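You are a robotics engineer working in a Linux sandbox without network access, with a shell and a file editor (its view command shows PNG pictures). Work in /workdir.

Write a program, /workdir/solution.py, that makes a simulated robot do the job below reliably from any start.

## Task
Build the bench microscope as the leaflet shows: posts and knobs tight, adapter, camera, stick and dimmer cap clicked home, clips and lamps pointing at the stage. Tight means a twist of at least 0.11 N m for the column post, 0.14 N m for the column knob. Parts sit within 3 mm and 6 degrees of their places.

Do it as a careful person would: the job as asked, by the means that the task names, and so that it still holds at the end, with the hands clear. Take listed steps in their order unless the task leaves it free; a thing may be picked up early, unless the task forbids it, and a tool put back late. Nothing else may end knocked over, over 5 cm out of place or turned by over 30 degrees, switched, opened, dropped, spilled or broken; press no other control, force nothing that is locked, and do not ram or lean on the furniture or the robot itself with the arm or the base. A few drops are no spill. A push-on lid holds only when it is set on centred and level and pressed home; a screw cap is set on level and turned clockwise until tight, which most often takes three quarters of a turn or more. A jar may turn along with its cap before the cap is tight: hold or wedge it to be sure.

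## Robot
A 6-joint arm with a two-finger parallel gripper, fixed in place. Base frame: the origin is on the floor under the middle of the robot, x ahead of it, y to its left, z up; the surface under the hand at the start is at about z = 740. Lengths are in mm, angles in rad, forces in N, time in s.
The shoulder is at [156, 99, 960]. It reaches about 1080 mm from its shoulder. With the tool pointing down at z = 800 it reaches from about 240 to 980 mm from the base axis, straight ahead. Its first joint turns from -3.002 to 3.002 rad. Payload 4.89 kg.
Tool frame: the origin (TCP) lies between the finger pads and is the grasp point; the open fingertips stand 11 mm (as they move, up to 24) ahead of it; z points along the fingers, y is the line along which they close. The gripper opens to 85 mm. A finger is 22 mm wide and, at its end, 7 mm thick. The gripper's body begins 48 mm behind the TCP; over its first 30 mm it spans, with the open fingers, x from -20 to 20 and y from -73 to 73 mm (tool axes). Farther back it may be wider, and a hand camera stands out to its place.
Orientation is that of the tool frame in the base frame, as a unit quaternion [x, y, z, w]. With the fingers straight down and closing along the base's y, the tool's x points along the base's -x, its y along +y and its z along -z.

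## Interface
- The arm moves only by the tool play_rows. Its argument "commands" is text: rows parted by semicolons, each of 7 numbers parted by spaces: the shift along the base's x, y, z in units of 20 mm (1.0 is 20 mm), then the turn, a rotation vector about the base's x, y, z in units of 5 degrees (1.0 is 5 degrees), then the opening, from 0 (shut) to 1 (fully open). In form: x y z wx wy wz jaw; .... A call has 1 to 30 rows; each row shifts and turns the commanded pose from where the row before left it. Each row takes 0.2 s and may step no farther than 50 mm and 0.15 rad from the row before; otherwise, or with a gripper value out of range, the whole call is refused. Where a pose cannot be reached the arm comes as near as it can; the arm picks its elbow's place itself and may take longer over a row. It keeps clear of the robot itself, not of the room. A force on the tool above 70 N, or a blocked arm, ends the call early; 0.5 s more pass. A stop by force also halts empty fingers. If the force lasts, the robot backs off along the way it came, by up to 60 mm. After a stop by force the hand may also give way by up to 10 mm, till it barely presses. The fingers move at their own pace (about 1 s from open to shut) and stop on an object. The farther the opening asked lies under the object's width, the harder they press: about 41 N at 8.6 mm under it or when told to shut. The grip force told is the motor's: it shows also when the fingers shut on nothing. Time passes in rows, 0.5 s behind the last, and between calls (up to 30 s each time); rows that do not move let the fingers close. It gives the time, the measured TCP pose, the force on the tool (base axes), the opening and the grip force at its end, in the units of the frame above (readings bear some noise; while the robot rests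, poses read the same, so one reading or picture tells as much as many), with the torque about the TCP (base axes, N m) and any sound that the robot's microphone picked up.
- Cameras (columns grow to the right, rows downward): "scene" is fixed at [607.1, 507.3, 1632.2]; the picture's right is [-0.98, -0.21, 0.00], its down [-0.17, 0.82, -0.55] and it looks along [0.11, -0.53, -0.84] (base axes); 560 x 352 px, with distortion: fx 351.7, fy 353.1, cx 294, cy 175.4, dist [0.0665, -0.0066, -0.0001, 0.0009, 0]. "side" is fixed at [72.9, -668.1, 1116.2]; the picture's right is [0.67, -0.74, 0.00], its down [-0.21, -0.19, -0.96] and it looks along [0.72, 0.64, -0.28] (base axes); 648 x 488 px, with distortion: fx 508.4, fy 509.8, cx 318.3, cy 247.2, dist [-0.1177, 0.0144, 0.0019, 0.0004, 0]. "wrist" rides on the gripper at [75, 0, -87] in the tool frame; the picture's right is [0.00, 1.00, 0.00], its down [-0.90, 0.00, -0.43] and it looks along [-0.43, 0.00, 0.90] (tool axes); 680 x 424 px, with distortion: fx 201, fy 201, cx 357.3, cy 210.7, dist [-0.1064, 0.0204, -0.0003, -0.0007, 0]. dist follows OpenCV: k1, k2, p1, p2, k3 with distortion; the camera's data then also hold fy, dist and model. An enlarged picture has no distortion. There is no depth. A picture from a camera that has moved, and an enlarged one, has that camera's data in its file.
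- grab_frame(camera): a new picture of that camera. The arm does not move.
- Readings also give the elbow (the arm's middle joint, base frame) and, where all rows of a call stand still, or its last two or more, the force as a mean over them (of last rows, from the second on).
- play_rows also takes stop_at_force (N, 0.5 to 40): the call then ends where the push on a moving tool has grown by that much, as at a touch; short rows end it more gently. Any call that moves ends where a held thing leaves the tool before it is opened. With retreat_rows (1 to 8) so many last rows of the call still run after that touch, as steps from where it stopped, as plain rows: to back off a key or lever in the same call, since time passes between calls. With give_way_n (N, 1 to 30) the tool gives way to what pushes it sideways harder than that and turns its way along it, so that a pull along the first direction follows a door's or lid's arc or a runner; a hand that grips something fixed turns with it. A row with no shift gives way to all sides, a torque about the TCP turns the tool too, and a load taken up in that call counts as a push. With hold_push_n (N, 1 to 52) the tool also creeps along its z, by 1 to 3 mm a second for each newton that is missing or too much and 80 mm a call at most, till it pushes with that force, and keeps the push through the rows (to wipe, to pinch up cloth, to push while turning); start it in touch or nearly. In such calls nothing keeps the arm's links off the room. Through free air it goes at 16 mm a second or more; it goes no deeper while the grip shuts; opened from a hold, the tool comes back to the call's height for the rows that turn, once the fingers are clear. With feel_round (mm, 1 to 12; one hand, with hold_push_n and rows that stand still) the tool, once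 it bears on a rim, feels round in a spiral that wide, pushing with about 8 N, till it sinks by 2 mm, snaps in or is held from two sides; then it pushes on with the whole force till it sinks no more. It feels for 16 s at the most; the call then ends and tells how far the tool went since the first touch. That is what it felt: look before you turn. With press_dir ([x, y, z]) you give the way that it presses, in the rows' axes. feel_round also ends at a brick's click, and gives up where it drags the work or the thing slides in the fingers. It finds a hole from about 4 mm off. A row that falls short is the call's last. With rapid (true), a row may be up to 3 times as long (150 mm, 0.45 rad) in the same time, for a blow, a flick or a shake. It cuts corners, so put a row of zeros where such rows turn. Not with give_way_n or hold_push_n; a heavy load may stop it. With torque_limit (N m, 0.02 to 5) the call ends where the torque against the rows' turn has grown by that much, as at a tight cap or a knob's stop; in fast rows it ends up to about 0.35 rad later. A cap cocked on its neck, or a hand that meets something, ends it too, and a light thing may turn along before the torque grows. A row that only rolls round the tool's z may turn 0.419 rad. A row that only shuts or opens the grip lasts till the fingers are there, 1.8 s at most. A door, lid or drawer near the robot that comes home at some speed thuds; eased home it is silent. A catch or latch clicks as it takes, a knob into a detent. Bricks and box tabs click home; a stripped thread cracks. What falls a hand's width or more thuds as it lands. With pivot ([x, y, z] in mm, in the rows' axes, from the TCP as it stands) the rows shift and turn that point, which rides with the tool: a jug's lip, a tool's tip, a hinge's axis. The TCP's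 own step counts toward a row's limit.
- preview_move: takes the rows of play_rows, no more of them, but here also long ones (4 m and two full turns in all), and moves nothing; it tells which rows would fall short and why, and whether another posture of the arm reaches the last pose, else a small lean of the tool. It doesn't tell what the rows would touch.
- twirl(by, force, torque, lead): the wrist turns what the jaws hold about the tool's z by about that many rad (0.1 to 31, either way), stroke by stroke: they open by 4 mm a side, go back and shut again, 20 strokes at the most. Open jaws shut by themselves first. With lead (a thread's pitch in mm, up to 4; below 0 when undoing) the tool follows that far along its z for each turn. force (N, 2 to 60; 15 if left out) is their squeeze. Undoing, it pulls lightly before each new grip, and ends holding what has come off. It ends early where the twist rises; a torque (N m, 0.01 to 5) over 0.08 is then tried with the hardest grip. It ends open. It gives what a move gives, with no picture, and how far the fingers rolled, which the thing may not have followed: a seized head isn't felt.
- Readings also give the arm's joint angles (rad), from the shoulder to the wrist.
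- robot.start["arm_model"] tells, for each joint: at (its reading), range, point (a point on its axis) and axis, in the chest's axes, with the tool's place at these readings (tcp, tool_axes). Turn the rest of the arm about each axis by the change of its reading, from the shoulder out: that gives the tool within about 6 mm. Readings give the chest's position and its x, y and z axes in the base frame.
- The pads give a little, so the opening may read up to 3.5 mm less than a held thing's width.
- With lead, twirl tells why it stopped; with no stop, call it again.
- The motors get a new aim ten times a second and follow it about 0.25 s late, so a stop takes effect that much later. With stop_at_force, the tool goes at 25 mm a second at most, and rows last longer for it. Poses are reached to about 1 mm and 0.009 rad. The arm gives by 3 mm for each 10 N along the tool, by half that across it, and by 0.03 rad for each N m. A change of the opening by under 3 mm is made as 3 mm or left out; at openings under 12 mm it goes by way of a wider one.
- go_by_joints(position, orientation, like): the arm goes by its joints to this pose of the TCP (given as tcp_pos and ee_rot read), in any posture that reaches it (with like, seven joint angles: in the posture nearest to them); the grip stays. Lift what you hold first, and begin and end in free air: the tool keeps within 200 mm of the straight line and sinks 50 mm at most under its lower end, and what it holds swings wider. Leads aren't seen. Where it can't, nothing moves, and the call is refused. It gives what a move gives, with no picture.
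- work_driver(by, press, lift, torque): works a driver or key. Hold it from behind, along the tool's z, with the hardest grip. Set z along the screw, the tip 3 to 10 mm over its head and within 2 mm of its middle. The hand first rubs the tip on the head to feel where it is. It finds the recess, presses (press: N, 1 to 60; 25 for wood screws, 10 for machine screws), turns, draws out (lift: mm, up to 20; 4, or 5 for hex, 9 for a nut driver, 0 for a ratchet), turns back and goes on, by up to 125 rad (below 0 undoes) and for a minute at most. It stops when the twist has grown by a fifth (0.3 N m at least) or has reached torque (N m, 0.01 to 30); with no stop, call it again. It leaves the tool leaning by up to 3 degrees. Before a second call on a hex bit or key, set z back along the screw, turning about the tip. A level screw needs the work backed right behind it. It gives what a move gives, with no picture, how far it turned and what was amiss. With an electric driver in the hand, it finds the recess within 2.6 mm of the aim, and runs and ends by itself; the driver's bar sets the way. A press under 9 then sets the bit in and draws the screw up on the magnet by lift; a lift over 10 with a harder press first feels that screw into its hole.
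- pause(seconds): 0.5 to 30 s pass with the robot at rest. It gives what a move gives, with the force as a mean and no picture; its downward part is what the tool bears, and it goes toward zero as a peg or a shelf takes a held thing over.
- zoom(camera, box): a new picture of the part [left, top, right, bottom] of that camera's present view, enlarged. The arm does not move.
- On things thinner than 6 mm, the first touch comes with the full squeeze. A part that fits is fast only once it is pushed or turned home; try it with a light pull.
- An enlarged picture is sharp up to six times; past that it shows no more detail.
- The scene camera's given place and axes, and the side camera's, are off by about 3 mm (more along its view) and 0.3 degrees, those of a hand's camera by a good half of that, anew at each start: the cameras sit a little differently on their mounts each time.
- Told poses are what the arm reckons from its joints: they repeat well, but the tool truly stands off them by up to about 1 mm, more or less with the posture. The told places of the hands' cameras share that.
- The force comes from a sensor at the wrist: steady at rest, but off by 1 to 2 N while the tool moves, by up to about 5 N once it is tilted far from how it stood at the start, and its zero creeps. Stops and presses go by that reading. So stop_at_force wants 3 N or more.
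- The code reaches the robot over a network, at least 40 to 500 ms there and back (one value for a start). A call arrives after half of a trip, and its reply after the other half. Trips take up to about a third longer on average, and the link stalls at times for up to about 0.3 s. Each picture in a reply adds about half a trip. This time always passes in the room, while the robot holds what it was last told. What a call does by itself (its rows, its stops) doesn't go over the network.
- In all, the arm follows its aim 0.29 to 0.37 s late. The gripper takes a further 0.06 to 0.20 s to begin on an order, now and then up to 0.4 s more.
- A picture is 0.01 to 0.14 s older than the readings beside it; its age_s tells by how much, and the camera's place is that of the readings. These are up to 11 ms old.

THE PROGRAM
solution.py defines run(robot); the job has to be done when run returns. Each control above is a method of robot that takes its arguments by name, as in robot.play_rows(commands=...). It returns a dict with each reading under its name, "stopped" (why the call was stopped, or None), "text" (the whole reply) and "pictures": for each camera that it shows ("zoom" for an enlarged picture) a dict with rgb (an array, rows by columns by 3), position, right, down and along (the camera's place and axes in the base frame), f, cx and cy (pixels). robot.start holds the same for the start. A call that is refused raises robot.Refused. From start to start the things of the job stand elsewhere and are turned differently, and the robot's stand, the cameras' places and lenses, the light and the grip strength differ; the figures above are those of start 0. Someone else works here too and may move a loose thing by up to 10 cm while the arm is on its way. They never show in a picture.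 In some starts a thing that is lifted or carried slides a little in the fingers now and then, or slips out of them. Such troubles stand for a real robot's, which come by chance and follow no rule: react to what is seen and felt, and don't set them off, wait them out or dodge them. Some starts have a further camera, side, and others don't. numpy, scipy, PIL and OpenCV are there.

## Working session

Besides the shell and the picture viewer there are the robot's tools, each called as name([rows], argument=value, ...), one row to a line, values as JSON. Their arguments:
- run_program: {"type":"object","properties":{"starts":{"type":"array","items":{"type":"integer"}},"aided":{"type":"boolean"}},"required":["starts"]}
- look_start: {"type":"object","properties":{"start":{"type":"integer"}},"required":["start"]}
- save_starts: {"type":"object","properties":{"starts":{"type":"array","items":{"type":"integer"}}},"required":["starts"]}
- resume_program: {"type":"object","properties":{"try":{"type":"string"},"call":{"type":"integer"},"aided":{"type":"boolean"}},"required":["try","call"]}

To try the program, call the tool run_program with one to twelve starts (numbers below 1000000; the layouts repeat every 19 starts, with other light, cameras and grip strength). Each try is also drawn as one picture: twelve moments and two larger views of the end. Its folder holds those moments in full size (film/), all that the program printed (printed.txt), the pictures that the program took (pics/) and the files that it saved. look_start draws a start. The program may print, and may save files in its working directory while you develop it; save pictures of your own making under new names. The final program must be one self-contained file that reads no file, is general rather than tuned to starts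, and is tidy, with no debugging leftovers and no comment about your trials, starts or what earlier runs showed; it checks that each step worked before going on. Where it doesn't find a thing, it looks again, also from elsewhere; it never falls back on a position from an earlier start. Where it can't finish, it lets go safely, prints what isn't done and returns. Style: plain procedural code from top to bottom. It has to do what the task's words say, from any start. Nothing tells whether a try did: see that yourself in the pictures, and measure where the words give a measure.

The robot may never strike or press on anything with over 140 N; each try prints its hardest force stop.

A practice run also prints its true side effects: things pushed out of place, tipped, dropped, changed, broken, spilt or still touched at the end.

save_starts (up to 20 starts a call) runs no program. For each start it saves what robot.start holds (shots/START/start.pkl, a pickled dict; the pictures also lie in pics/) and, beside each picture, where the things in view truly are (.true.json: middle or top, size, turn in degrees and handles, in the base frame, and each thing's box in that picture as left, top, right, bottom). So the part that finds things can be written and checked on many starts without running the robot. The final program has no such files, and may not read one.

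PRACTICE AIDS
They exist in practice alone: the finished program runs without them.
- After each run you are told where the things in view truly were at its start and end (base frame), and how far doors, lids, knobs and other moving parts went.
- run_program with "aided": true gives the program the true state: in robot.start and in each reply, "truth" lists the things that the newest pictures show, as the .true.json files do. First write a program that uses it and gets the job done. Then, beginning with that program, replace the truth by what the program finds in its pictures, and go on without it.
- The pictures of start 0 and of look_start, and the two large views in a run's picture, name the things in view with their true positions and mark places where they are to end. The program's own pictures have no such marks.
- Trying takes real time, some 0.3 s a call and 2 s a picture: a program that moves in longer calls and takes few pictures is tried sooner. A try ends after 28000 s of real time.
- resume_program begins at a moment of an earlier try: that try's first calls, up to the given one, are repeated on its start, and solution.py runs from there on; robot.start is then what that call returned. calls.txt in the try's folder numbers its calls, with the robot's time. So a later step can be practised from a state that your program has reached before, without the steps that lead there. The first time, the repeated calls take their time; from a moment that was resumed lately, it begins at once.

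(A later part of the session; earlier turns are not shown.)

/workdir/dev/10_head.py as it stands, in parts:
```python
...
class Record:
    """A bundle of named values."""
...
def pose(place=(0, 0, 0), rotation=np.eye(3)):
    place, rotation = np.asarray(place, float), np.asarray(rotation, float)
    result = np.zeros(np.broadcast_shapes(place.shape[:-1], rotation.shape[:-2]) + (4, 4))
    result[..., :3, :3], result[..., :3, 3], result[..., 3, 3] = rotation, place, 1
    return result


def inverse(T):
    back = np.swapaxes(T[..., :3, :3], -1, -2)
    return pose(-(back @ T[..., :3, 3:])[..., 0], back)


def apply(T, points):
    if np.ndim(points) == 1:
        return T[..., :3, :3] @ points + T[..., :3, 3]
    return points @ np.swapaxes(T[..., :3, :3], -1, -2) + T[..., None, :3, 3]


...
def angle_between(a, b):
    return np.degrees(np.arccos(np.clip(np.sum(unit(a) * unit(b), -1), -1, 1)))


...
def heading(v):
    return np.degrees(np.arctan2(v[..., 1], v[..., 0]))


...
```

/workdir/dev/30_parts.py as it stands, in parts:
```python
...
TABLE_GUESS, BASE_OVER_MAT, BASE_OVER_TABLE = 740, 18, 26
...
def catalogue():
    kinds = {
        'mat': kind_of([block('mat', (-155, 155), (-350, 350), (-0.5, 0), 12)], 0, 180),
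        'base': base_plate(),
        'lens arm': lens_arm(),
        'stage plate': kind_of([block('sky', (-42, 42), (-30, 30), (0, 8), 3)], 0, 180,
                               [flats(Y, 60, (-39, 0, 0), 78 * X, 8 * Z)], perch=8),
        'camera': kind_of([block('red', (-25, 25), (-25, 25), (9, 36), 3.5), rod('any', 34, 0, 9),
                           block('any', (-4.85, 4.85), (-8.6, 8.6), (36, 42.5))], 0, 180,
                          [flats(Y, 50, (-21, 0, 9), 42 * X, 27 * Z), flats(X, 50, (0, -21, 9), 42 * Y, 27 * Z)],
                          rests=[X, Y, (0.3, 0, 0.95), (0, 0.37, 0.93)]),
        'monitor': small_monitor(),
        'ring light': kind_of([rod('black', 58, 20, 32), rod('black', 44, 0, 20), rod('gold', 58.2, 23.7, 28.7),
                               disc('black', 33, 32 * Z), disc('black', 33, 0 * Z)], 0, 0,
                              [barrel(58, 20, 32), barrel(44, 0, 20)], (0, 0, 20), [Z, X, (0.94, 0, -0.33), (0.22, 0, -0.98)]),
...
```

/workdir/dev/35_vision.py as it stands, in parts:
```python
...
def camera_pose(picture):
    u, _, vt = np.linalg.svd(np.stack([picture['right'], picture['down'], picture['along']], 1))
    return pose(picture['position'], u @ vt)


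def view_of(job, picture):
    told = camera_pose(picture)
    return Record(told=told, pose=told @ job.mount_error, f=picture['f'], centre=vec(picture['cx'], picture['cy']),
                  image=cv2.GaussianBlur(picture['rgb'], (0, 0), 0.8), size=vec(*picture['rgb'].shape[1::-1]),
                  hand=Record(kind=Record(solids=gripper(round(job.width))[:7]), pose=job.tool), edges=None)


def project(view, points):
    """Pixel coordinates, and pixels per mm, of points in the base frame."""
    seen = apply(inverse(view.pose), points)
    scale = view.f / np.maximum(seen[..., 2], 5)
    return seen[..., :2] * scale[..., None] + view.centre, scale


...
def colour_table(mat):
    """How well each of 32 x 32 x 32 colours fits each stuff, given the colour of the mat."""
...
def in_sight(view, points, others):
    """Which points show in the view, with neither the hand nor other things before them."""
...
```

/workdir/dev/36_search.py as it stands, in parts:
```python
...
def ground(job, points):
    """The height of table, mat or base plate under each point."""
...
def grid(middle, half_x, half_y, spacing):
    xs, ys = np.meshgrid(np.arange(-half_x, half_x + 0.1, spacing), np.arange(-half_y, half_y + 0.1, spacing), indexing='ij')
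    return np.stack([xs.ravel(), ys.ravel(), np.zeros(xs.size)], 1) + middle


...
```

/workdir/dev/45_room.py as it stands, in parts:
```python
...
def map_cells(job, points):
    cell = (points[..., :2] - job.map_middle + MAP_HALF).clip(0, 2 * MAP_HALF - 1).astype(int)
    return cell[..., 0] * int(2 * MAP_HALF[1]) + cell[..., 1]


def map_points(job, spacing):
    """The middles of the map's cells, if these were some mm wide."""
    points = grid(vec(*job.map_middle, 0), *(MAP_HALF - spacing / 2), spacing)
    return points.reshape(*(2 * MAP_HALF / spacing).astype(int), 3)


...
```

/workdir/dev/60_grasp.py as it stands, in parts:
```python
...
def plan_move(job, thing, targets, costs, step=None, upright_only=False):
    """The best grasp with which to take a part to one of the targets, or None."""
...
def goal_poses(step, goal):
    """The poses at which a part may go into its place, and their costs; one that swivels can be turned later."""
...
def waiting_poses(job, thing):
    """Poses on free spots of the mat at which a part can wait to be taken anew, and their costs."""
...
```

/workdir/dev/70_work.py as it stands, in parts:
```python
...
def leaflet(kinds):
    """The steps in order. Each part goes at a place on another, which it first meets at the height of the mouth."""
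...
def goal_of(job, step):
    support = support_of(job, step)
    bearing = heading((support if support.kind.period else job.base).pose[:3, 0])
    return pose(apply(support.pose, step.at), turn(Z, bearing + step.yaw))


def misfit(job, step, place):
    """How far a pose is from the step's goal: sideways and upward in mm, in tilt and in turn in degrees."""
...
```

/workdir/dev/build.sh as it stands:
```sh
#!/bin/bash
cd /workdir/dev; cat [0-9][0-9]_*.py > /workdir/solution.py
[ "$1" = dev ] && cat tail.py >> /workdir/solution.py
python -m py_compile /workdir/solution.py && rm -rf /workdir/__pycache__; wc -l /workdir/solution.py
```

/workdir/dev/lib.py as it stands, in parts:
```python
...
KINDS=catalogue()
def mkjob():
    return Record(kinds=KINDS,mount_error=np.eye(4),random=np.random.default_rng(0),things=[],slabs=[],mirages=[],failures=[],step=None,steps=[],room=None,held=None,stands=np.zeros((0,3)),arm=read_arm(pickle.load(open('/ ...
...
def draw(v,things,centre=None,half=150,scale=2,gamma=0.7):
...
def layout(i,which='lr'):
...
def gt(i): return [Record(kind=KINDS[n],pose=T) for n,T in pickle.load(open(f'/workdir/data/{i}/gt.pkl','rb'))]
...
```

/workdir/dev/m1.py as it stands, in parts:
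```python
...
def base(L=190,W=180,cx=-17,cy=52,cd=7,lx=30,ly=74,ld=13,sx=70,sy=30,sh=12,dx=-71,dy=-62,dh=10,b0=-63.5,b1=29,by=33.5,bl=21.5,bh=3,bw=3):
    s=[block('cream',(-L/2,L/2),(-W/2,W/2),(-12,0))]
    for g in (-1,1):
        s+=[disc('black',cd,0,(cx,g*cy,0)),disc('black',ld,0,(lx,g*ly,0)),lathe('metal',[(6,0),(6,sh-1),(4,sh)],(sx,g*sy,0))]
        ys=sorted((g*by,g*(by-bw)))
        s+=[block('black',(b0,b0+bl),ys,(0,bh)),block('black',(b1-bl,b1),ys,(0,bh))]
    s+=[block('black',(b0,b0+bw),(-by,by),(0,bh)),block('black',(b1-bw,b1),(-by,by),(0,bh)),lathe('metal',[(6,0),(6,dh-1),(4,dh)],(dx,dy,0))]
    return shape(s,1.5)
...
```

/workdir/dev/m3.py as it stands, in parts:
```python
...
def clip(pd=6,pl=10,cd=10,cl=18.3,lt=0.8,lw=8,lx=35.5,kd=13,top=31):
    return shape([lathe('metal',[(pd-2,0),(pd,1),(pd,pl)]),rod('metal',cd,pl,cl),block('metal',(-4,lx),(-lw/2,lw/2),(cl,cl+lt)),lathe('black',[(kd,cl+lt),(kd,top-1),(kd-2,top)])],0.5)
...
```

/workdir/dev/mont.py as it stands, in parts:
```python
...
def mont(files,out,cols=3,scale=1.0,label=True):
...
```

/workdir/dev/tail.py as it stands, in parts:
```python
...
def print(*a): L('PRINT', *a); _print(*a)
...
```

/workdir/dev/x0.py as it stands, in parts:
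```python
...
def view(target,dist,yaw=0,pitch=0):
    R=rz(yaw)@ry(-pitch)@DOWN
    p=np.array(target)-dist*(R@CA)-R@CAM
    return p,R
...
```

```bash
cd /workdir/dev; cat tail.py lib.py t3.py mont.py
```

```text
# ======== development harness ========
import os, pickle, time, traceback
_LOG = open('log.txt', 'w'); _S = Record(t=0, job=None, n=0, pics=0)
_print = print
def L(*a): _print('%4.0f c%d p%d' % (_S.t, _S.n, _S.pics), *a, file=_LOG, flush=True)
def print(*a): L('PRINT', *a); _print(*a)
def rel(T):
    b = getattr(_S.job, 'base', None); p = T[:3, 3] - (b.pose[:3, 3] if b else 0)
    return '(%.1f %.1f %.1f t%.0f y%.0f)' % (*p, angle_between(T[:3, 2], Z), heading(T[:3, 0]))
class _Proxy:
    def __init__(s, robot): s.robot = robot; s.start = robot.start; s.Refused = robot.Refused; s.f = open('replies.pkl', 'wb'); pickle.dump({k: v for k, v in robot.start.items()}, s.f)
    def __getattr__(s, name):
        def call(**kw):
            r = getattr(s.robot, name)(**kw); _S.t = r.get('t', _S.t); _S.n += 1; _S.pics += name == 'zoom'
            c = dict(r); c['pictures'] = {k: {a: b for a, b in v.items() if a != 'rgb'} for k, v in r.get('pictures', {}).items()}
            pickle.dump((name, kw, c), s.f); s.f.flush()
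            if name != 'zoom' and (r['stopped'] or name == 'twirl' or 'hold_push_n' in kw or r.get('heard')):
                L('   ', name, {k: v for k, v in kw.items() if k not in ('commands', 'press_dir')}, (np.array(r['tcp_pos']) - _S.job.base.pose[:3, 3]).round(1) if hasattr(_S.job, 'base') else r['tcp_pos'], 'F', r['ft_force'], 'w', r['gripper_width'], (r['stopped'] or '')[:90].replace('the force on the tool changed by as much as was asked', 'TOUCH')[:60], [r[k] for k in ('heard', 'fingers rolled', 'the tool went since the first touch') if k in r])
            return r
        return call
def _wrap(name, before=None, after=None):
    f = globals()[name]
    def g(*a, **k):
        x = before(*a, **k) if before else None; t = time.process_time()
        r = f(*a, **k)
        if after: after(r, x, time.process_time() - t, *a, **k)
        return r
    globals()[name] = g
def _save(job):
    _S.k = getattr(_S, 'k', 0) + 1
    pickle.dump(dict(things=[(t.kind.name, t.pose, getattr(t, 'belief', 0)) for t in job.things], slabs=[t.pose for t in job.slabs], mount=job.mount_error, floor=job.floor.astype(np.float16), pics=_S.pics), open('stock%d.pkl' % _S.k, 'wb'))
_fits = []
_wrap('begin', after=lambda r, *a: setattr(_S, 'job', r))
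_wrap('refine', after=lambda r, *a, **k: _fits.append(r) or _fits.__delitem__(slice(0, -8)))
_wrap('find_base', after=lambda r, x, c, job: L('base', r.pose[:3, 3].round(1), '%.2f' % r.belief))
_wrap('calibrate', after=lambda r, x, c, job, *a: L('cal %.2f' % r, job.base.pose[:3, 3].round(1), job.mount_error[:3, 3].round(1)))
_wrap('take_stock', after=lambda r, x, c, job, *a: (_save(job), L('STOCK cpu %.0f' % c, ' '.join('%s:%.2f' % (t.kind.name.split()[-1], t.belief) for t in job.things[1:]), 'MISSING', [n for n, k in list(job.kinds.items())[2:] if sum(t.kind is k for t in job.things) < k.count])))
_wrap('complete', before=lambda job, step: L('== STEP', step.kind.name, 'cpu %.0f' % time.process_time()))
_wrap('inspect', before=lambda job, step, t: t.pose, after=lambda r, x, c, job, step, t: L('inspect', r, '%.2f' % t.belief, rel(t.pose), 'moved %.1f' % np.linalg.norm(middle_of(t) - apply(x, t.kind.middle)), 'misfit %.1f %.1f %.1f %.1f' % misfit(job, step, t.pose) if misfit(job, step, t.pose)[0] < 15 else ''))
_wrap('plan_move', after=lambda r, x, c, *a, **k: L('plan %.1fs' % c, r and 'cost %.1f w%d lean %d open %d/%d tilt %.0f/%.0f at %s to %s' % (r.cost, r.hold.grip.width, r.hold.lean, r.opening, r.release, angle_between((r.place @ r.grasp)[:3, 2], -Z), angle_between((r.target @ r.grasp)[:3, 2], -Z), r.grasp[:3, 3].round(1), rel(r.target))))
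_wrap('pick', after=lambda r, x, c, job, t, plan: L('picked w %.1f last look q%.2f s%.2f' % (job.width, _fits[-1].quality, _fits[-1].shown), (_fits[-1].pose - plan.place)[:3, 3].round(1), 'err', (t.grip - inverse(plan.grasp))[:3, 3].round(1)))
_wrap('check_grip', before=lambda job: job.held.grip, after=lambda r, x, c, job: L('grip', 'SLIP' if r else 'ok', 'w %.1f' % job.width, ' '.join('%.2f' % f.quality for f in _fits[-5:]), (apply(job.held.grip, job.held.kind.middle) - apply(x, job.held.kind.middle)).round(1), np.degrees(Rotation.from_matrix(job.held.grip[:3, :3] @ x[:3, :3].T).as_rotvec()).round(1)))
_wrap('sighted', after=lambda r, x, c, job, step, target: L('sighted e%.2f s%.2f' % (_fits[-1].edges, _fits[-1].shown), (r - target)[:3, 3].round(1)))
_wrap('sink', after=lambda r, x, c, job, step, tool: L('sink left %.1f' % r, 'off', (job.tool - tool)[:2, 3].round(1), 'F', job.force))
_wrap('fasten', after=lambda r, *a: L('fasten', r))
_run = run
def run(robot):
    try: _run(_Proxy(robot))
    except Exception: L(traceback.format_exc()); _print(traceback.format_exc()[-600:])
    L('END cpu %.0f' % time.process_time())
import pickle,sys,time,glob,os
for _f in sorted(glob.glob('/workdir/dev/[0-9][0-9]_*.py')): exec(compile(open(_f).read(),_f,'exec'))
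import mont
def show(T): return '%s tilt %.1f yaw %.1f'%(T[:3,3].round(1),angle_between(T[:3,2],Z),heading(T[:3,0]))
KINDS=catalogue()
def mkjob():
    return Record(kinds=KINDS,mount_error=np.eye(4),random=np.random.default_rng(0),things=[],slabs=[],mirages=[],failures=[],step=None,steps=[],room=None,held=None,stands=np.zeros((0,3)),arm=read_arm(pickle.load(open('/workdir/shots/0/start.pkl','rb'))),colours=np.ones((len(STUFFS),32768),np.float32))
def lv(job,path):
    c=pickle.load(open(path,'rb')); job.tool=pose(c['tcp'],c['R']); job.width=c['w']; v=view_of(job,c); v.name=path; return v
def draw(v,things,centre=None,half=150,scale=2,gamma=0.7):
    im=cv2.resize(v.image[:,:,::-1],None,fx=scale,fy=scale,interpolation=cv2.INTER_CUBIC); im=(255*(im/255.)**gamma).astype(np.uint8)
    for t in things:
        uv=(project(v,apply(t.pose,outline(t.kind,apply(inverse(t.pose),v.pose[:3,3]),500)[:,:3]))[0]+0.5)*scale-0.5
        for a in uv:
            if abs(a).max()<5000: cv2.circle(im,(int(a[0]*16),int(a[1]*16)),9,(255,0,255),-1,cv2.LINE_AA,4)
    if centre is not None:
        c=(project(v,centre)[0]*scale).clip(-500,3000).astype(int)
        im=cv2.copyMakeBorder(im,1000,3000,1000,3000,0)[c[1]+1000-half:c[1]+1000+half,c[0]+1000-half:c[0]+1000+half].copy()
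    return im
NAMES={'small monitor':'monitor','mount adapter':'adapter'}
def layout(i,which='lr'):
    job=mkjob(); job.base,job.mount_error=pickle.load(open('/workdir/dev/cal.pkl','rb'))[i]
    job.truth=pickle.load(open(f'/workdir/data/{i}/truth.pkl','rb'))[1]
    job.views=[lv(job,f'/workdir/data/{i}/{c}{k}.pkl') for k in range(8) for c in which]
    P=grid(job.base[:3,3]+vec(15,0,-18),140,330,8); P=P[np.abs(P[:,1]-job.base[1,3])>100]; px=[]
    for v in job.views:
        uv=project(v,P[in_sight(v,P,[])])[0].astype(int); px.append(v.image[uv[:,1],uv[:,0]])
    job.mat=np.median(np.vstack(px),0); job.colours=colour_table(job.mat); job.base=Record(kind=KINDS['base'],pose=job.base); job.things=[job.base]; job.slabs=[Record(kind=KINDS['mat'],pose=job.base.pose@pose((15,0,-18))),job.base]; job.table=job.base.pose[2,3]-26; job.map_middle=job.base.pose[:2,3]
    return job
def versus(job,f):
    ts=[t for t in job.truth if NAMES.get(t['name'],t['name'])==f.kind.name]
    if not ts: return None
    c=apply(f.pose,f.kind.middle); t=min(ts,key=lambda t:np.linalg.norm(c-t['centre']))
    tl=angle_between(f.pose[:3,2],Z)
    return np.linalg.norm(c-t['centre']),abs(tl-t['tilt']) if f.kind.name!='spacer tube' else min(abs(tl-t['tilt']),abs(180-tl-t['tilt']))
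def gt(i): return [Record(kind=KINDS[n],pose=T) for n,T in pickle.load(open(f'/workdir/data/{i}/gt.pkl','rb'))]
def crops(job,t,n=4,half=110,scale=1.6,things=None):
    c=apply(t.pose,t.kind.middle); vs=[v for v in job.views if in_picture(v,project(v,c)[0],10)]
    vs=sorted(vs,key=lambda v:-project(v,c)[1])[:n]
    ims=[draw(v,things or [t],c,half,half/t.kind.radius/project(v,c)[1]*0.8) for v in vs]
    return ims+[np.zeros((2*half,2*half,3),np.uint8)]*(n-len(ims))
from lib import *
for i in map(int,sys.argv[1:]):
    job=layout(i); t0=time.time(); take_stock(job); line=[]
    for g in gt(i)[1:]:
        if 'rack' in g.kind.name: continue
        c=[t for t in job.things if t.kind is g.kind]
        if not c: line.append(g.kind.name+' none'); continue
        t=min(c,key=lambda t:np.linalg.norm(middle_of(t)-middle_of(g))); d=np.linalg.norm(middle_of(t)-middle_of(g)); a=angle_between(t.pose[:3,2],g.pose[:3,2])
        if g.kind.reversible: a=min(a,180-a)
        if d>5 or a>20: line.append('%s %.0f %.0f b%.2f @%s'%(g.kind.name,d,a,t.belief,(middle_of(g)-job.base.pose[:3,3]).round()))
    print(i,'%.0fs'%(time.time()-t0),'min %.2f'%min(t.belief for t in job.things[1:]),len(job.things),'; '.join(line),flush=True)
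    pickle.dump(([(t.kind.name,t.pose) for t in job.things],job.floor),open(f'/tmp/found{i}.pkl','wb'))
import sys, cv2, numpy as np
def mont(files,out,cols=3,scale=1.0,label=True):
    ims=[cv2.imread(f) if isinstance(f,str) else f for f in files]
    h=max(i.shape[0] for i in ims); w=max(i.shape[1] for i in ims)
    o=[]
    for f,i in zip(files,ims):
        c=np.zeros((h,w,3),np.uint8); c[:i.shape[0],:i.shape[1]]=i
        if scale!=1: c=cv2.resize(c,None,fx=scale,fy=scale,interpolation=cv2.INTER_AREA)
        if label and isinstance(f,str): cv2.putText(c,f.split('/')[-1][:-4],(3,14),0,0.5,(0,255,255),1)
        o.append(c)
    while len(o)%cols: o.append(np.zeros_like(o[0]))
    cv2.imwrite(out,np.vstack([np.hstack(o[k:k+cols]) for k in range(0,len(o),cols)]))
if __name__=='__main__':
    mont(sys.argv[4:],sys.argv[1],int(sys.argv[2]),float(sys.argv[3]))
```

```bash
cd /workdir/dev; export OMP_NUM_THREADS=1 OPENBLAS_NUM_THREADS=1
sed -i "s/\[flats(Y, 60, (-39, 0, 0), 78 \* X, 8 \* Z)\], perch=8),/[flats(Y, 60, (-39, 0, 0), 78 * X, 8 * Z)], perch=8, reversible=True),/" 30_parts.py
cat > t4.py <<'E'
from lib import *
def rel(job,T): return '(%.0f %.0f %.0f t%.0f y%.0f)' % (*(T[:3,3]-job.base.pose[:3,3]), angle_between(T[:3, 2], Z), heading(T[:3, 0]))
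def desc(job,r): return r and 'c%.1f w%d l%d o%d/%d t%.0f/%.0f g%s'%(r.cost, r.hold.grip.width, r.hold.lean, r.opening, r.release, angle_between((r.place @ r.grasp)[:3, 2], -Z), angle_between((r.target @ r.grasp)[:3, 2], -Z), r.grasp[:3, 3].round(0))
V='-v' in sys.argv
for i in map(int,[a for a in sys.argv[1:] if a[0]!='-']):
    job=layout(i); job.views=None; job.things=[job.base]+gt(i)[1:]; job.floor=ground(job,map_points(job,1)).astype(np.float32); job.steps=leaflet(KINDS); job.width=85
    t00=time.time(); out=[]
    for step in job.steps:
        used=[s.part for s in job.steps if s.done]; c=[t for t in job.things if t.kind is step.kind and t not in used]
        if not c: out.append('no '+step.kind.name); continue
        thing=c[0]; t0=time.time(); s=step.kind.name+' '+rel(job,thing.pose); odd=False
        for k in range(4):
            try: goal=goal_of(job,step)
            except StopIteration: break
            plan=plan_move(job,thing,*goal_poses(step,goal),step)
            if plan:
                s+=' | '+desc(job,plan); thing.pose=plan.target; odd|=plan.cost>12
                if abs(misfit(job,step,plan.target)[3])>3 or (plan.hold.lean and (step.twist or step.clicks)):
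                    p2=plan_move(job,thing,goal[None],np.zeros(1),step,True); s+=' | adjust '+str(desc(job,p2)); odd|=p2 is None
                break
            odd=True; plan=plan_move(job,thing,*waiting_poses(job,thing)); s+=' | park '+str(desc(job,plan))
            if not plan: break
            thing.pose=plan.target; s+=rel(job,plan.target)
        thing.pose=goal; step.part=thing; step.done=True
        if V or odd: out.append(s+' %.1fs'%(time.time()-t0))
    print('L%d %.0fs'%(i,time.time()-t00),*out,sep='\n   ',flush=True)
E
python t4.py 0 -v
```

```text
L0 11s
   dimmer cap (-117 -235 -18 t0 y9) | c3.2 w22 l0 o32/32 t0/0 g[ 0.  0. 30.] 0.5s
   stage plate (-70 165 -10 t0 y2) | c2.6 w60 l0 o70/70 t0/0 g[ 0.  0. 22.] 0.1s
   stage clip (-76 301 -11 t91 y101) | park c10.4 w13 l255 o23/23 t17/16 g[ 0. 23. 28.](-52 182 -12 t90 y-41) | c11.2 w13 l330 o23/23 t61/30 g[-5. 18. 41.] 0.6s
   stage clip (-153 212 -11 t91 y79) | c10.7 w13 l330 o23/23 t61/30 g[-5. 18. 41.] 0.2s
   column post (135 322 -17 t0 y4) | c2.1 w16 l0 o26/26 t0/0 g[ 0.  0. 88.] 0.2s
   column post (135 278 -17 t0 y-1) | c1.8 w16 l0 o26/26 t0/0 g[ 0.  0. 88.] 0.1s
   spacer tube (64 434 -13 t90 y-2) | c5.3 w26 l60 o36/36 t30/60 g[16.  0. 46.] 1.1s
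   spacer tube (202 240 -25 t0 y3) | c2.6 w26 l0 o36/36 t0/0 g[ 0.  0. 70.] 1.4s
   side lamp (160 -226 -18 t1 y65) | c2.7 w16 l15 o26/26 t16/15 g[ 1.  0. 73.] 0.4s
   side lamp (120 -365 -17 t91 y-82) | c17.9 w8 l330 o14/44 t62/30 g[-5. 18. 51.] | adjust c4.0 w16 l0 o26/26 t0/0 g[-2.  0. 81.] 0.4s
   lens arm (137 165 -18 t0 y-0) | c2.3 w32 l0 o42/42 t0/0 g[-48.   0.  32.] 0.1s
   column knob (22 293 -17 t2 y4) | c2.5 w28 l0 o38/38 t2/0 g[ 0.  0. 36.] 0.5s
   column knob (-31 253 -18 t2 y11) | c4.3 w28 l0 o38/38 t2/0 g[ 0.  0. 40.] 2.1s
   ring light (35 -148 -18 t0 y-1) | c3.3 w58 l0 o68/68 t0/0 g[ 0.  0. 42.] 1.4s
   zoom lens (181 -339 -11 t83 y8) | park c5.1 w42 l105 o52/52 t22/22 g[13.  0. 54.](-21 166 -2 t83 y-0) | c3.8 w42 l45 o52/52 t38/45 g[ 9.  0. 72.] 0.3s
   adapter (35 -305 -18 t1 y1) | c3.7 w34 l0 o44/44 t1/0 g[ 0.  0. 29.] 1.0s
   camera (-126 -167 -18 t5 y108) | c1.4 w50 l0 o60/60 t5/0 g[ 0.  0. 32.] 0.1s
   monitor (128 -160 -19 t1 y0) | c1.7 w12 l0 o22/22 t1/0 g[ 0.  0. 73.] 0.1s
   stick (-95 -307 -19 t4 y1) | c2.0 w17 l0 o27/27 t4/0 g[ 0.  0. 39.] 0.1s
```

```bash
cd /workdir/dev; ./build.sh dev
```

```text
1732 /workdir/solution.py
```

run_program(starts=[1])

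```text
start 1: the program ran to its end; ended at 342 s after 206 calls; force stops 0; side effects: none; picture: runs/012_start1/film.png
truly, at the start (base frame, mm): stage plate middle [550.0, 93.0, 760.0], turned -88.0 degrees; stage clip middle [487.0, 243.0, 755.0], turned -41.0 degrees; spacer tube middle [809.0, 24.0, 777.0], turned 4.0 degrees; stage clip middle [545.0, 146.0, 753.0], turned 107.0 degrees; spacer tube middle [466.0, 143.0, 777.0], turned -127.0 degrees; lens arm middle [708.0, 108.0, 765.0], turned -90.0 degrees; ring light middle [683.0, -230.0, 764.0], turned 93.0 degrees; zoom lens middle [564.0, -218.0, 790.0], turned -19.0 degrees; small monitor middle [747.0, -232.0, 787.0], turned -90.0 degrees; side lamp middle [645.0, -304.0, 784.0], turned 87.0 degrees; side lamp middle [681.0, -340.0, 784.0], turned 101.0 degrees; column post middle [755.0, 250.0, 800.0], turned 180.0 degrees; column post middle [755.0, 206.0, 800.0], turned 180.0 degrees; column knob middle [602.0, 259.0, 760.0], turned 131.0 degrees; column knob middle [601.0, 170.0, 760.0], turned -61.0 degrees; mount adapter middle [591.0, -353.0, 759.0], turned 79.0 degrees
truly, at the end (base frame, mm): stage plate middle [602.0, -72.0, 770.0], turned 89.0 degrees; stage clip middle [486.0, 243.0, 755.0], turned -40.0 degrees; spacer tube middle [809.0, 24.0, 777.0], turned 4.0 degrees; stage clip middle [545.0, 146.0, 753.0], turned 107.0 degrees; spacer tube middle [466.0, 143.0, 777.0], turned -127.0 degrees; lens arm middle [719.0, 80.0, 765.0], turned -92.0 degrees; ring light middle [683.0, -230.0, 764.0], turned 94.0 degrees; zoom lens middle [564.0, -218.0, 790.0], turned -19.0 degrees; small monitor middle [747.0, -232.0, 787.0], turned -90.0 degrees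; side lamp middle [645.0, -304.0, 784.0], turned 87.0 degrees; side lamp middle [681.0, -340.0, 784.0], turned 101.0 degrees; column post middle [755.0, 250.0, 800.0], turned -180.0 degrees; column post middle [755.0, 206.0, 800.0], turned -180.0 degrees; column knob middle [602.0, 259.0, 760.0], turned 131.0 degrees; column knob middle [601.0, 170.0, 760.0], turned -61.0 degrees; mount adapter middle [591.0, -353.0, 759.0], turned 79.0 degrees
dimmer cap: the arm fell short; trying again
stage clip: there is no room to take the stage clip; trying again
stage clip: there is no room to take the stage clip; trying again
stage clip: there is no room to take the stage clip; trying again
stage clip: there is no room to take the stage clip; trying again
stage clip: there is no room to take the stage clip; trying again
stage clip: there is no room to take the stage clip; trying again
stage clip: there is no room to take the stage clip; trying again
stage clip: there is no room to take the stage clip; trying again
stage clip: there is no room to take the stage clip; trying again
stage clip: there is no room to take the stage clip; trying again
stage clip: there is no room to take the stage clip; trying again
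stage clip: there is no room to take the stage clip; trying again
Not done: stage clip, stage clip, column post, column post, spacer tube, spacer tube, side lamp, side lamp, lens arm, column knob, column knob, ring light, zoom lens, adapter, camera, monitor, stick
```

```bash
cd /workdir/runs/012_start1; head -60 log.txt | cut -c1-330; tail -2 log.txt; ls pics | head -5; ls pics | wc -l; du -sh .; cat pics/$(ls pics | grep json | sed -n 8p)
```

```text
   3 c2 p1 base [619.3 -73.7 752.9] 0.76
  21 c10 p5 cal 0.96 [619.9 -72.3 754.2] [ 0.8  0.6 -1.1]
  63 c46 p29 cal 0.82 [619.9 -72.2 766.4] [ 1.1  1.4 -0.9]
  63 c46 p29 STOCK cpu 37 arm:0.70 plate:0.74 camera:0.55 light:0.71 lens:0.57 tube:0.80 tube:0.49 adapter:0.68 cap:0.77 knob:0.77 knob:0.70 stick:0.62 rack:0.75 rack:0.75 post:0.58 post:0.52 clip:0.55 clip:0.40 peg:0.58 peg:0.50 MISSING ['monitor', 'side lamp']
  63 c46 p29 == STEP dimmer cap cpu 41
 104 c53 p32 inspect True 0.68 (-80.1 -231.8 -16.5 t0 y-10) moved 0.9 
 104 c53 p32 plan 0.6s cost 3.1 w22 lean 0 open 32/32 tilt 0/0 at [ 0.   0.  28.3] to (-71.4 -62.1 0.0 t0 y45)
 117 c60 p33 picked w 21.8 last look q0.64 s1.00 [-0.2 -0.   0.1] err [0.4 0.  0.8]
 120 c63 p34 grip ok w 21.8 0.81 0.39 0.58 0.46 0.43 [-0.1  0.  -0. ] [-0.  0. -0.]
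 125 c66 p35 grip ok w 21.8 0.86 0.60 0.37 0.43 0.34 [0.1 0.1 0. ] [-0.   0.1 -0. ]
 125 c67 p36 sighted e0.83 s0.55 [0.1 0.2 0. ]
 133 c72 p36     play_rows {'stop_at_force': 4.5} [-71.1 -62.2  39.6] F [-0.4, 0.0, 0.4] w 21.8 stopped in row 5: TOUCH; the commanded pos []
 136 c73 p36     play_rows {'hold_push_n': 12, 'feel_round': 5} [-72.2 -62.3  32. ] F [0.2, -0.8, 0.5] w 21.8 stopped in row 3: it sank and bears again, or is held from t [[-0.8, -0.1, -7.3]]
 138 c74 p36     play_rows {'stop_at_force': 4.5} [-72.1 -62.3  32. ] F [0.6, -0.5, 0.3] w 21.8 stopped in row 4: TOUCH; the commanded pos []
 144 c75 p36     play_rows {'hold_push_n': 12, 'feel_round': 5} [-72.1 -60.9  31.8] F [-0.1, -1.0, -0.1] w 21.8 stopped in row 3: it sank and bears again, or is held from t [[-0.1, 1.2, 0.2]]
 145 c76 p36     play_rows {'stop_at_force': 4.5} [-72.1 -61.   31.8] F [0.0, -0.4, 0.4] w 21.8 stopped in row 3: TOUCH; the commanded pos []
 145 c76 p36 sink left 2.7 off [-1.   0.9] F [ 0.  -0.4  0.4]
 147 c77 p36     play_rows {'hold_push_n': 20} [-71.8 -61.2  31.4] F [-3.1, -0.5, 19.8] w 21.8  []
 149 c78 p36     play_rows {'hold_push_n': 34} [-71.7 -61.8  28.4] F [-5.0, 0.5, 30.1] w 21.8  ['snap']
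 149 c78 p36 fasten True
 152 c80 p36 PRINT dimmer cap: the arm fell short; trying again
 161 c86 p38 inspect True 0.77 (-71.0 -62.3 1.3 t2 y46) moved 1.8 misfit 0.4 1.3 2.1 0.0
 161 c86 p38 == STEP stage plate cpu 43
 171 c92 p41 inspect True 0.80 (-69.8 165.2 -10.8 t0 y-178) moved 1.1 
 171 c92 p41 plan 0.3s cost 4.3 w60 lean 0 open 70/70 tilt 0/0 at [31.3  0.  23.1] to (-18.0 0.0 0.0 t0 y-0)
 186 c101 p42 picked w 60.1 last look q0.89 s1.00 [0.5 0.1 0. ] err [0.3 0.  0.2]
 189 c104 p43 grip ok w 60.1 0.76 0.45 0.78 0.55 0.78 [-0.3 -0.  -0.2] [ 0.  -0.1  0.1]
 197 c107 p44 grip ok w 60.1 0.81 0.49 0.55 0.47 0.82 [-0.2  0.1 -0.1] [0.  0.5 0.1]
 197 c108 p45 sighted e0.79 s0.38 [ 0.  -0.3  0. ]
 204 c112 p45     play_rows {'stop_at_force': 4.5} [13.9  0.3 24.2] F [-0.3, -0.2, -0.9] w 60.1 stopped in row 5: TOUCH; the commanded pos []
 212 c113 p45     play_rows {'hold_push_n': 12, 'feel_round': 5} [12.7 -0.3 22.6] F [0.9, -0.3, -0.1] w 60.1 stopped in row 3: it sank and bears again, or is held from t [[-1.2, -0.9, -1.5]]
 213 c114 p45 sink left -0.3 off [-1.  -0.3] F [-0.8 -0.3  2.8]
 213 c114 p45 fasten True
 226 c121 p47 inspect True 0.90 (-18.0 0.2 7.5 t180 y179) moved 1.1 misfit 0.2 -0.5 0.4 -0.7
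 226 c121 p47 == STEP stage clip cpu 44
 236 c127 p50 inspect True 0.69 (-85.2 200.1 -11.1 t90 y107) moved 1.0 
 236 c127 p50 plan 0.1s None
 236 c127 p50 plan 0.3s None
 236 c127 p50 PRINT stage clip: there is no room to take the stage clip; trying again
 246 c134 p53 inspect True 0.69 (-85.1 200.2 -11.2 t90 y107) moved 0.1 
 246 c134 p53 plan 0.1s None
 246 c134 p53 plan 0.2s None
 246 c134 p53 PRINT stage clip: there is no room to take the stage clip; trying again
 255 c141 p56 inspect True 0.70 (-85.0 200.1 -11.4 t90 y107) moved 0.2 
 255 c141 p56 plan 0.1s None
 255 c141 p56 plan 0.2s None
 255 c141 p56 PRINT stage clip: there is no room to take the stage clip; trying again
 264 c148 p59 inspect True 0.69 (-85.2 200.0 -11.2 t90 y107) moved 0.2 
 264 c148 p59 plan 0.1s None
 264 c148 p59 plan 0.2s None
 264 c148 p59 PRINT stage clip: there is no room to take the stage clip; trying again
 274 c155 p62 inspect True 0.67 (-85.2 200.2 -11.2 t90 y107) moved 0.3 
 274 c155 p62 plan 0.1s None
 274 c155 p62 plan 0.2s None
 274 c155 p62 PRINT stage clip: there is no room to take the stage clip; trying again
 283 c162 p65 inspect True 0.69 (-85.0 200.0 -11.2 t90 y107) moved 0.3 
 283 c162 p65 plan 0.1s None
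 283 c162 p65 plan 0.2s None
 283 c162 p65 PRINT stage clip: there is no room to take the stage clip; trying again
 292 c169 p68 inspect True 0.70 (-85.1 200.0 -11.0 t90 y107) moved 0.2 
 342 c206 p83 PRINT Not done: stage clip, stage clip, column post, column post, spacer tube, spacer tube, side lamp, side lamp, lens arm, column knob, column knob, ring light, zoom lens, adapter, camera, monitor, stick
 342 c206 p83 END cpu 49
000_scene.json
000_scene.png
000_side.json
000_side.png
000_wrist.json
172
38M	.
{"position": [630.1, -136.9, 994.8], "right": [-0.9848, -0.1736, -0.0017], "down": [-0.1535, 0.8662, 0.4754], "along": [-0.0811, 0.4684, -0.8798], "f": 353.3, "cx": 339.5, "cy": 311.5, "age_s": 0.034}
```

View /workdir/runs/012_start1/film.png

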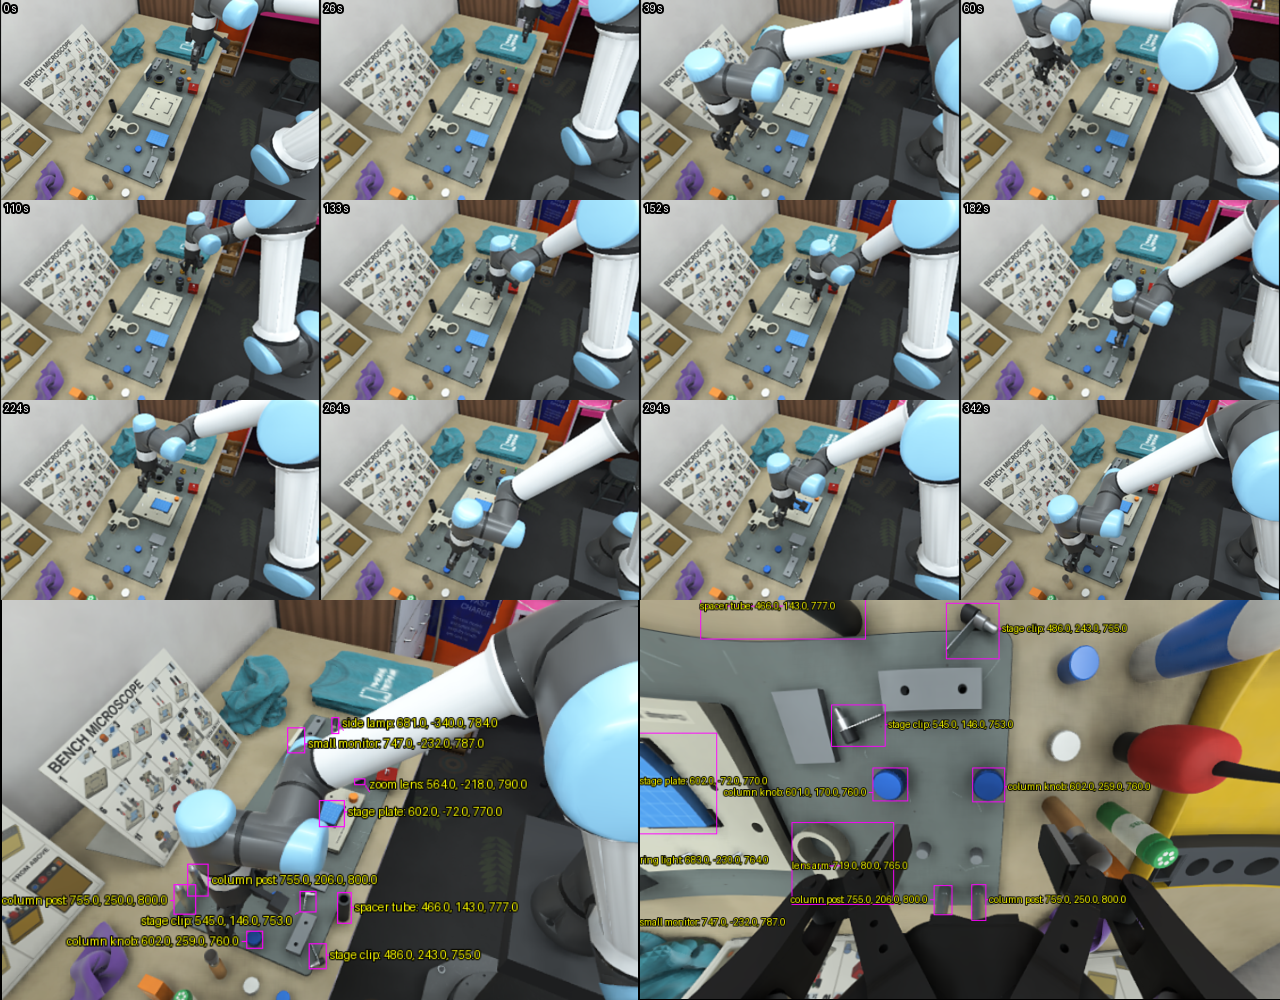

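```bash
cd /workdir/dev; cat > rp.py <<'E'
import pickle,sys,numpy as np,glob
def load(run):
    d=glob.glob(f'/workdir/runs/{run}*')[0]; f=open(d+'/replies.pkl','rb'); out=[pickle.load(f)]
    while True:
        try: out.append(pickle.load(f))
        except Exception: break
    return d,out
if __name__=='__main__':
    d,R=load(sys.argv[1]); a,b=int(sys.argv[2]),int(sys.argv[3])
    for k in range(a,min(b+1,len(R))):
        n,kw,r=R[k]
        if n=='zoom': print(k,'zoom'); continue
        s=''
        if 'commands' in kw:
            rows=np.array([[float(x) for x in row.split()] for row in kw['commands'].split(';')]); s='%d rows d%s j%.0f'%(len(rows),(rows[:,:3].sum(0)*20).round(1),rows[-1,6]*85)
        print(k,'%.1f'%r['t'],n[:5],s,{a:b for a,b in kw.items() if a not in('commands','press_dir')} or '',r['tcp_pos'],'F',r['ft_force'],'w',r['gripper_width'],r['gripper_force'],(r['stopped'] or '')[:int(sys.argv[4]) if len(sys.argv)>4 else 30])
E
python rp.py 012 64 83 300; ls /workdir/runs/012_start1/pics | head -20; head -5 /workdir/runs/012_start1/calls.txt | cut -c1-200
```

```text
64 121.6 play_ 4 rows d[ 0.  0. 84.] j0  [539.2, -303.9, 885.3] F [0.1, -0.6, -0.6] w 21.8 40.7 
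65 125.1 play_ 13 rows d[  9.  169.8 -56. ] j0  [548.9, -133.9, 829.3] F [0.3, -0.1, -0.4] w 21.8 41.1 
66 zoom
67 zoom
68 127.1 play_ 2 rows d[0.1 0.2 0. ] j0  [548.9, -133.9, 829.4] F [0.2, -0.3, -0.2] w 21.8 40.5 
69 128.3 play_ 2 rows d[-0.1 -0.2 -0.8] j0  [548.4, -134.0, 828.4] F [0.1, -0.2, -0.3] w 21.8 40.7 
70 129.6 play_ 2 rows d[ 0.4 -0.1  0.2] j0  [548.4, -134.0, 828.4] F [0.3, 0.0, -0.2] w 21.8 41.3 
71 131.4 play_ 5 rows d[  0.    0.  -19.1] j0 {'stop_at_force': 4.5} [549.1, -134.6, 809.5] F [0.0, -0.1, -0.4] w 21.8 41.1 
72 133.2 play_ 8 rows d[ 0.  0. -9.] j0 {'stop_at_force': 4.5} [548.8, -134.4, 806.0] F [-0.4, 0.0, 0.4] w 21.8 40.9 stopped in row 5: the force on the tool changed by as much as was asked; the commanded pose now lies on the row's line, as far along as the tool got
73 136.5 play_ 3 rows d[0. 0. 0.] j0 {'hold_push_n': 12, 'feel_round': 5} [547.7, -134.5, 798.4] F [0.2, -0.8, 0.5] w 21.8 40.7 stopped in row 3: it sank and bears again, or is held from two sides; the commanded pose is now the measured one
74 137.9 play_ 4 rows d[ 0.   0.  -3.9] j0 {'stop_at_force': 4.5} [547.8, -134.5, 798.4] F [0.6, -0.5, 0.3] w 21.8 40.4 stopped in row 4: the force on the tool changed by as much as was asked; the commanded pose now lies on the row's line, as far along as the tool got
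75 143.6 play_ 3 rows d[0. 0. 0.] j0 {'hold_push_n': 12, 'feel_round': 5} [547.8, -133.1, 798.2] F [-0.1, -1.0, -0.1] w 21.8 40.9 stopped in row 3: it sank and bears again, or is held from two sides; the commanded pose is now the measured one
76 145.0 play_ 4 rows d[ 0.   0.  -3.7] j0 {'stop_at_force': 4.5} [547.8, -133.2, 798.2] F [0.0, -0.4, 0.4] w 21.8 41.2 stopped in row 3: the force on the tool changed by as much as was asked; the commanded pose now lies on the row's line, as far along as the tool got
77 146.9 play_ 5 rows d[0. 0. 0.] j0 {'hold_push_n': 20} [548.1, -133.4, 797.8] F [-3.1, -0.5, 19.8] w 21.8 41.2 
78 148.8 play_ 5 rows d[0. 0. 0.] j0 {'hold_push_n': 34} [548.2, -134.0, 794.8] F [-5.0, 0.5, 30.1] w 21.8 40.7 
79 150.9 play_ 1 rows d[0. 0. 0.] j32  [548.2, -134.0, 794.8] F [-0.4, 0.0, -0.4] w 32.0 0.0 
80 152.2 play_ 2 rows d[ 0.  0. 12.] j32  [547.9, -132.9, 794.8] F [0.2, -0.4, -0.8] w 32.0 0.1 
81 153.7 play_ 3 rows d[ 0.   0.  26.6] j32  [547.5, -133.0, 821.2] F [0.1, -0.2, -0.4] w 32.0 0.1 
82 155.0 play_ 2 rows d[ 0.   0.  30.7] j32  [547.7, -132.7, 852.7] F [0.3, -0.1, 0.0] w 32.0 0.1 
83 158.0 play_ 11 rows d[107.7  -0.4 -41.4] j85  [655.6, -133.6, 811.2] F [1.9, 0.9, -1.4] w 85.0 0.0 
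000_scene.json
000_scene.png
000_side.json
000_side.png
000_wrist.json
000_wrist.png
002_zoom.json
002_zoom.png
005_zoom.json
005_zoom.png
007_zoom.json
007_zoom.png
010_zoom.json
010_zoom.png
012_zoom.json
012_zoom.png
015_zoom.json
015_zoom.png
016_zoom.json
016_zoom.png
1 3.0 s play_rows
2 3.2 s zoom
3 9.0 s play_rows
4 9.2 s zoom
5 13.6 s play_rows
```

```bash
cd /workdir/dev; export OMP_NUM_THREADS=1 OPENBLAS_NUM_THREADS=1
cat >> lib.py <<'E'
import rp
def runview(job,d,R,k):
    r=R[k][2]; p=dict(r['pictures']['zoom']); p['rgb']=cv2.imread('%s/pics/%03d_zoom.png'%(d,k))[:,:,::-1].copy()
    j=k
    while R[j][0]=='zoom': j-=1
    r=R[j][2]; job.tool=pose(r['tcp_pos'],Rotation.from_quat(r['ee_rot']).as_matrix()); job.width=r['gripper_width']; v=view_of(job,p); v.k=k; return v
def fromrun(run,n=1):
    d,R=rp.load(run); job=mkjob(); s=pickle.load(open(f'{d}/stock{n}.pkl','rb')); job.mount_error=s['mount']; job.d,job.R=d,R
    job.slabs=[Record(kind=KINDS['mat'],pose=s['slabs'][0]),Record(kind=KINDS['base'],pose=s['slabs'][1])]; job.base=job.slabs[1]
    job.table=job.base.pose[2,3]-26; job.map_middle=job.base.pose[:2,3]; job.floor=s['floor'].astype(np.float32); job.steps=leaflet(KINDS)
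    job.zooms=[k for k in range(1,len(R)) if R[k][0]=='zoom']
    job.views=[runview(job,d,R,k) for k in job.zooms[s['pics']-s.get('views',24):s['pics']]]
    job.found=[Record(kind=KINDS[a],pose=T,belief=b) for a,T,b in s['things'][1:] if a in KINDS]; job.things=[job.base]
    around = apply(job.base.pose, grid(-BASE_OVER_MAT * Z, 130, 300, 8))
    pixels = [view.image[tuple(project(view, around[in_sight(view, around, job.things)])[0].astype(int).T[::-1])] for view in job.views]
    job.mat=np.median(np.vstack(pixels), 0); job.colours = colour_table(job.mat)
    job.lens=R[0]['pictures']['wrist']; job.mount=inverse(pose(R[0]['tcp_pos'],Rotation.from_quat(R[0]['ee_rot']).as_matrix()))@camera_pose(job.lens); job.width=85
    return job
def heightpic(job,h,things=()):
    im=cv2.applyColorMap(((h-job.table).clip(0,100)/100)**0.6*255*1.0 if 0 else (((h-job.table).clip(0,100)/100)**0.6*255).astype(np.uint8),cv2.COLORMAP_TURBO)
    for t in things: im.reshape(-1,3)[map_cells(job,apply(t.pose,t.kind.points))]=255
    return im[::-1,::-1].copy()
E
cat > /tmp/a.py <<'E'
import sys; sys.path.insert(0,'/workdir/dev')
from lib import *
job=fromrun('012'); print(job.views[0].size,job.mat)
mont.mont([draw(v,job.found,scale=0.5) if 0 else cv2.resize(v.image[:,:,::-1],None,fx=0.42,fy=0.42,interpolation=cv2.INTER_AREA) for v in job.views],'/tmp/a.png',6)
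cv2.imwrite('/tmp/b.png',heightpic(job,job.floor,job.found))
E
python /tmp/a.py
```

```text
[ WARN:0@0.460] global loadsave.cpp:275 findDecoder imread_('/workdir/runs/012_start1/pics/013_zoom.png'): can't open/read file: check file path/integrity
Traceback (most recent call last):
  File "/tmp/a.py", line 3, in <module>
    job=fromrun('012'); print(job.views[0].size,job.mat)
  File "/workdir/dev/lib.py", line 53, in fromrun
    job.views=[runview(job,d,R,k) for k in job.zooms[s['pics']-s.get('views',24):s['pics']]]
               ~~~~~~~^^^^^^^^^^^
  File "/workdir/dev/lib.py", line 44, in runview
    r=R[k][2]; p=dict(r['pictures']['zoom']); p['rgb']=cv2.imread('%s/pics/%03d_zoom.png'%(d,k))[:,:,::-1].copy()
                                                       ~~~~~~~~~~~~~~~~~~~~~~~~~~~~~~~~~~~~~~~~~^^^^^^^^^^
TypeError: 'NoneType' object is not subscriptable
```

```bash
cd /workdir/runs/012_start1; sed -n 1,26p calls.txt | tr '\n' ';'; echo; tail -3 calls.txt; ls pics | grep png | tr '\n' ' '; cd /workdir/dev; python rp.py 012 1 16 | cut -c1-60
```

```text
1 3.0 s play_rows;2 3.2 s zoom;3 9.0 s play_rows;4 9.2 s zoom;5 13.6 s play_rows;6 13.8 s zoom;7 16.6 s play_rows;8 16.9 s zoom;9 21.3 s play_rows;10 21.5 s zoom;11 25.9 s play_rows;12 26.1 s zoom;13 26.5 s zoom;14 29.3 s play_rows;15 29.5 s zoom;16 29.9 s zoom;17 32.7 s play_rows;18 32.9 s zoom;19 33.3 s zoom;20 36.1 s play_rows;21 36.3 s zoom;22 36.7 s zoom;23 39.3 s play_rows;24 39.6 s zoom;25 40.0 s zoom;26 42.8 s play_rows;
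204 339.2 s zoom
205 340.8 s play_rows
206 341.9 s play_rows
000_scene.png 000_side.png 000_wrist.png 002_zoom.png 005_zoom.png 007_zoom.png 010_zoom.png 012_zoom.png 015_zoom.png 016_zoom.png 018_zoom.png 019_zoom.png 022_zoom.png 023_zoom.png 025_zoom.png 026_zoom.png 029_zoom.png 030_zoom.png 032_zoom.png 033_zoom.png 036_zoom.png 037_zoom.png 039_zoom.png 040_zoom.png 043_zoom.png 044_zoom.png 046_zoom.png 047_zoom.png 050_zoom.png 051_zoom.png 053_zoom.png 054_zoom.png 057_zoom.png 060_zoom.png 063_zoom.png 065_zoom.png 075_zoom.png 079_zoom.png 080_zoom.png 100_zoom.png 103_zoom.png 105_zoom.png 107_zoom.png 110_zoom.png 112_zoom.png 123_zoom.png 127_zoom.png 128_zoom.png 140_zoom.png 143_zoom.png 145_zoom.png 147_zoom.png 150_zoom.png 153_zoom.png 155_zoom.png 157_zoom.png 161_zoom.png 163_zoom.png 165_zoom.png 168_zoom.png 170_zoom.png 173_zoom.png 176_zoom.png 178_zoom.png 180_zoom.png 183_zoom.png 186_zoom.png 188_zoom.png 191_zoom.png 193_zoom.png 195_zoom.png 199_zoom.png 201_zoom.png 203_zoom.png 206_zoom.png 208_zoom.png 211_zoom.png 214_zoom.png 216_zoom.png 218_zoom.png 221_zoom.png 223_zoom.png 226_zoom.png 229_zoom.png 231_zoom.png 233_zoom.png 1 3.0 play_ 10 rows d[203.2  94.9  74.3] j85  [675.4, -39.4,
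2 zoom
3 9.0 play_ 17 rows d[ -58.6  -49.  -194.6] j85  [617.0, -88
4 zoom
5 13.6 play_ 17 rows d[-45.3  15.3  -6.6] j85  [572.0, -73.4
6 zoom
7 16.6 play_ 9 rows d[155.7   0.    9.5] j85  [726.9, -72.3,
8 zoom
9 21.3 play_ 17 rows d[-111.    14.6   -2.9] j85  [616.9, -5
10 zoom
11 25.9 play_ 17 rows d[-117.  -343.1   64.6] j85  [498.5, -
12 zoom
13 zoom
14 29.3 play_ 9 rows d[  0. 220.   0.] j85  [499.3, -181.6, 
15 zoom
16 zoom
```

```bash
cd /workdir/dev; export OMP_NUM_THREADS=1 OPENBLAS_NUM_THREADS=1
python - <<'E'
s=open('lib.py').read()
s=s.replace("""cv2.imread('%s/pics/%03d_zoom.png'%(d,k))""","""cv2.imread(sorted(glob.glob(d+'/pics/*_zoom.png'),key=lambda f:int(f.split('/')[-1].split('_')[0]))[sum(x[0]=='zoom' for x in R[1:k])])""")
open('lib.py','w').write(s)
E
python /tmp/a.py
```

```text
[680. 423.] [ 92. 104. 102.]
```

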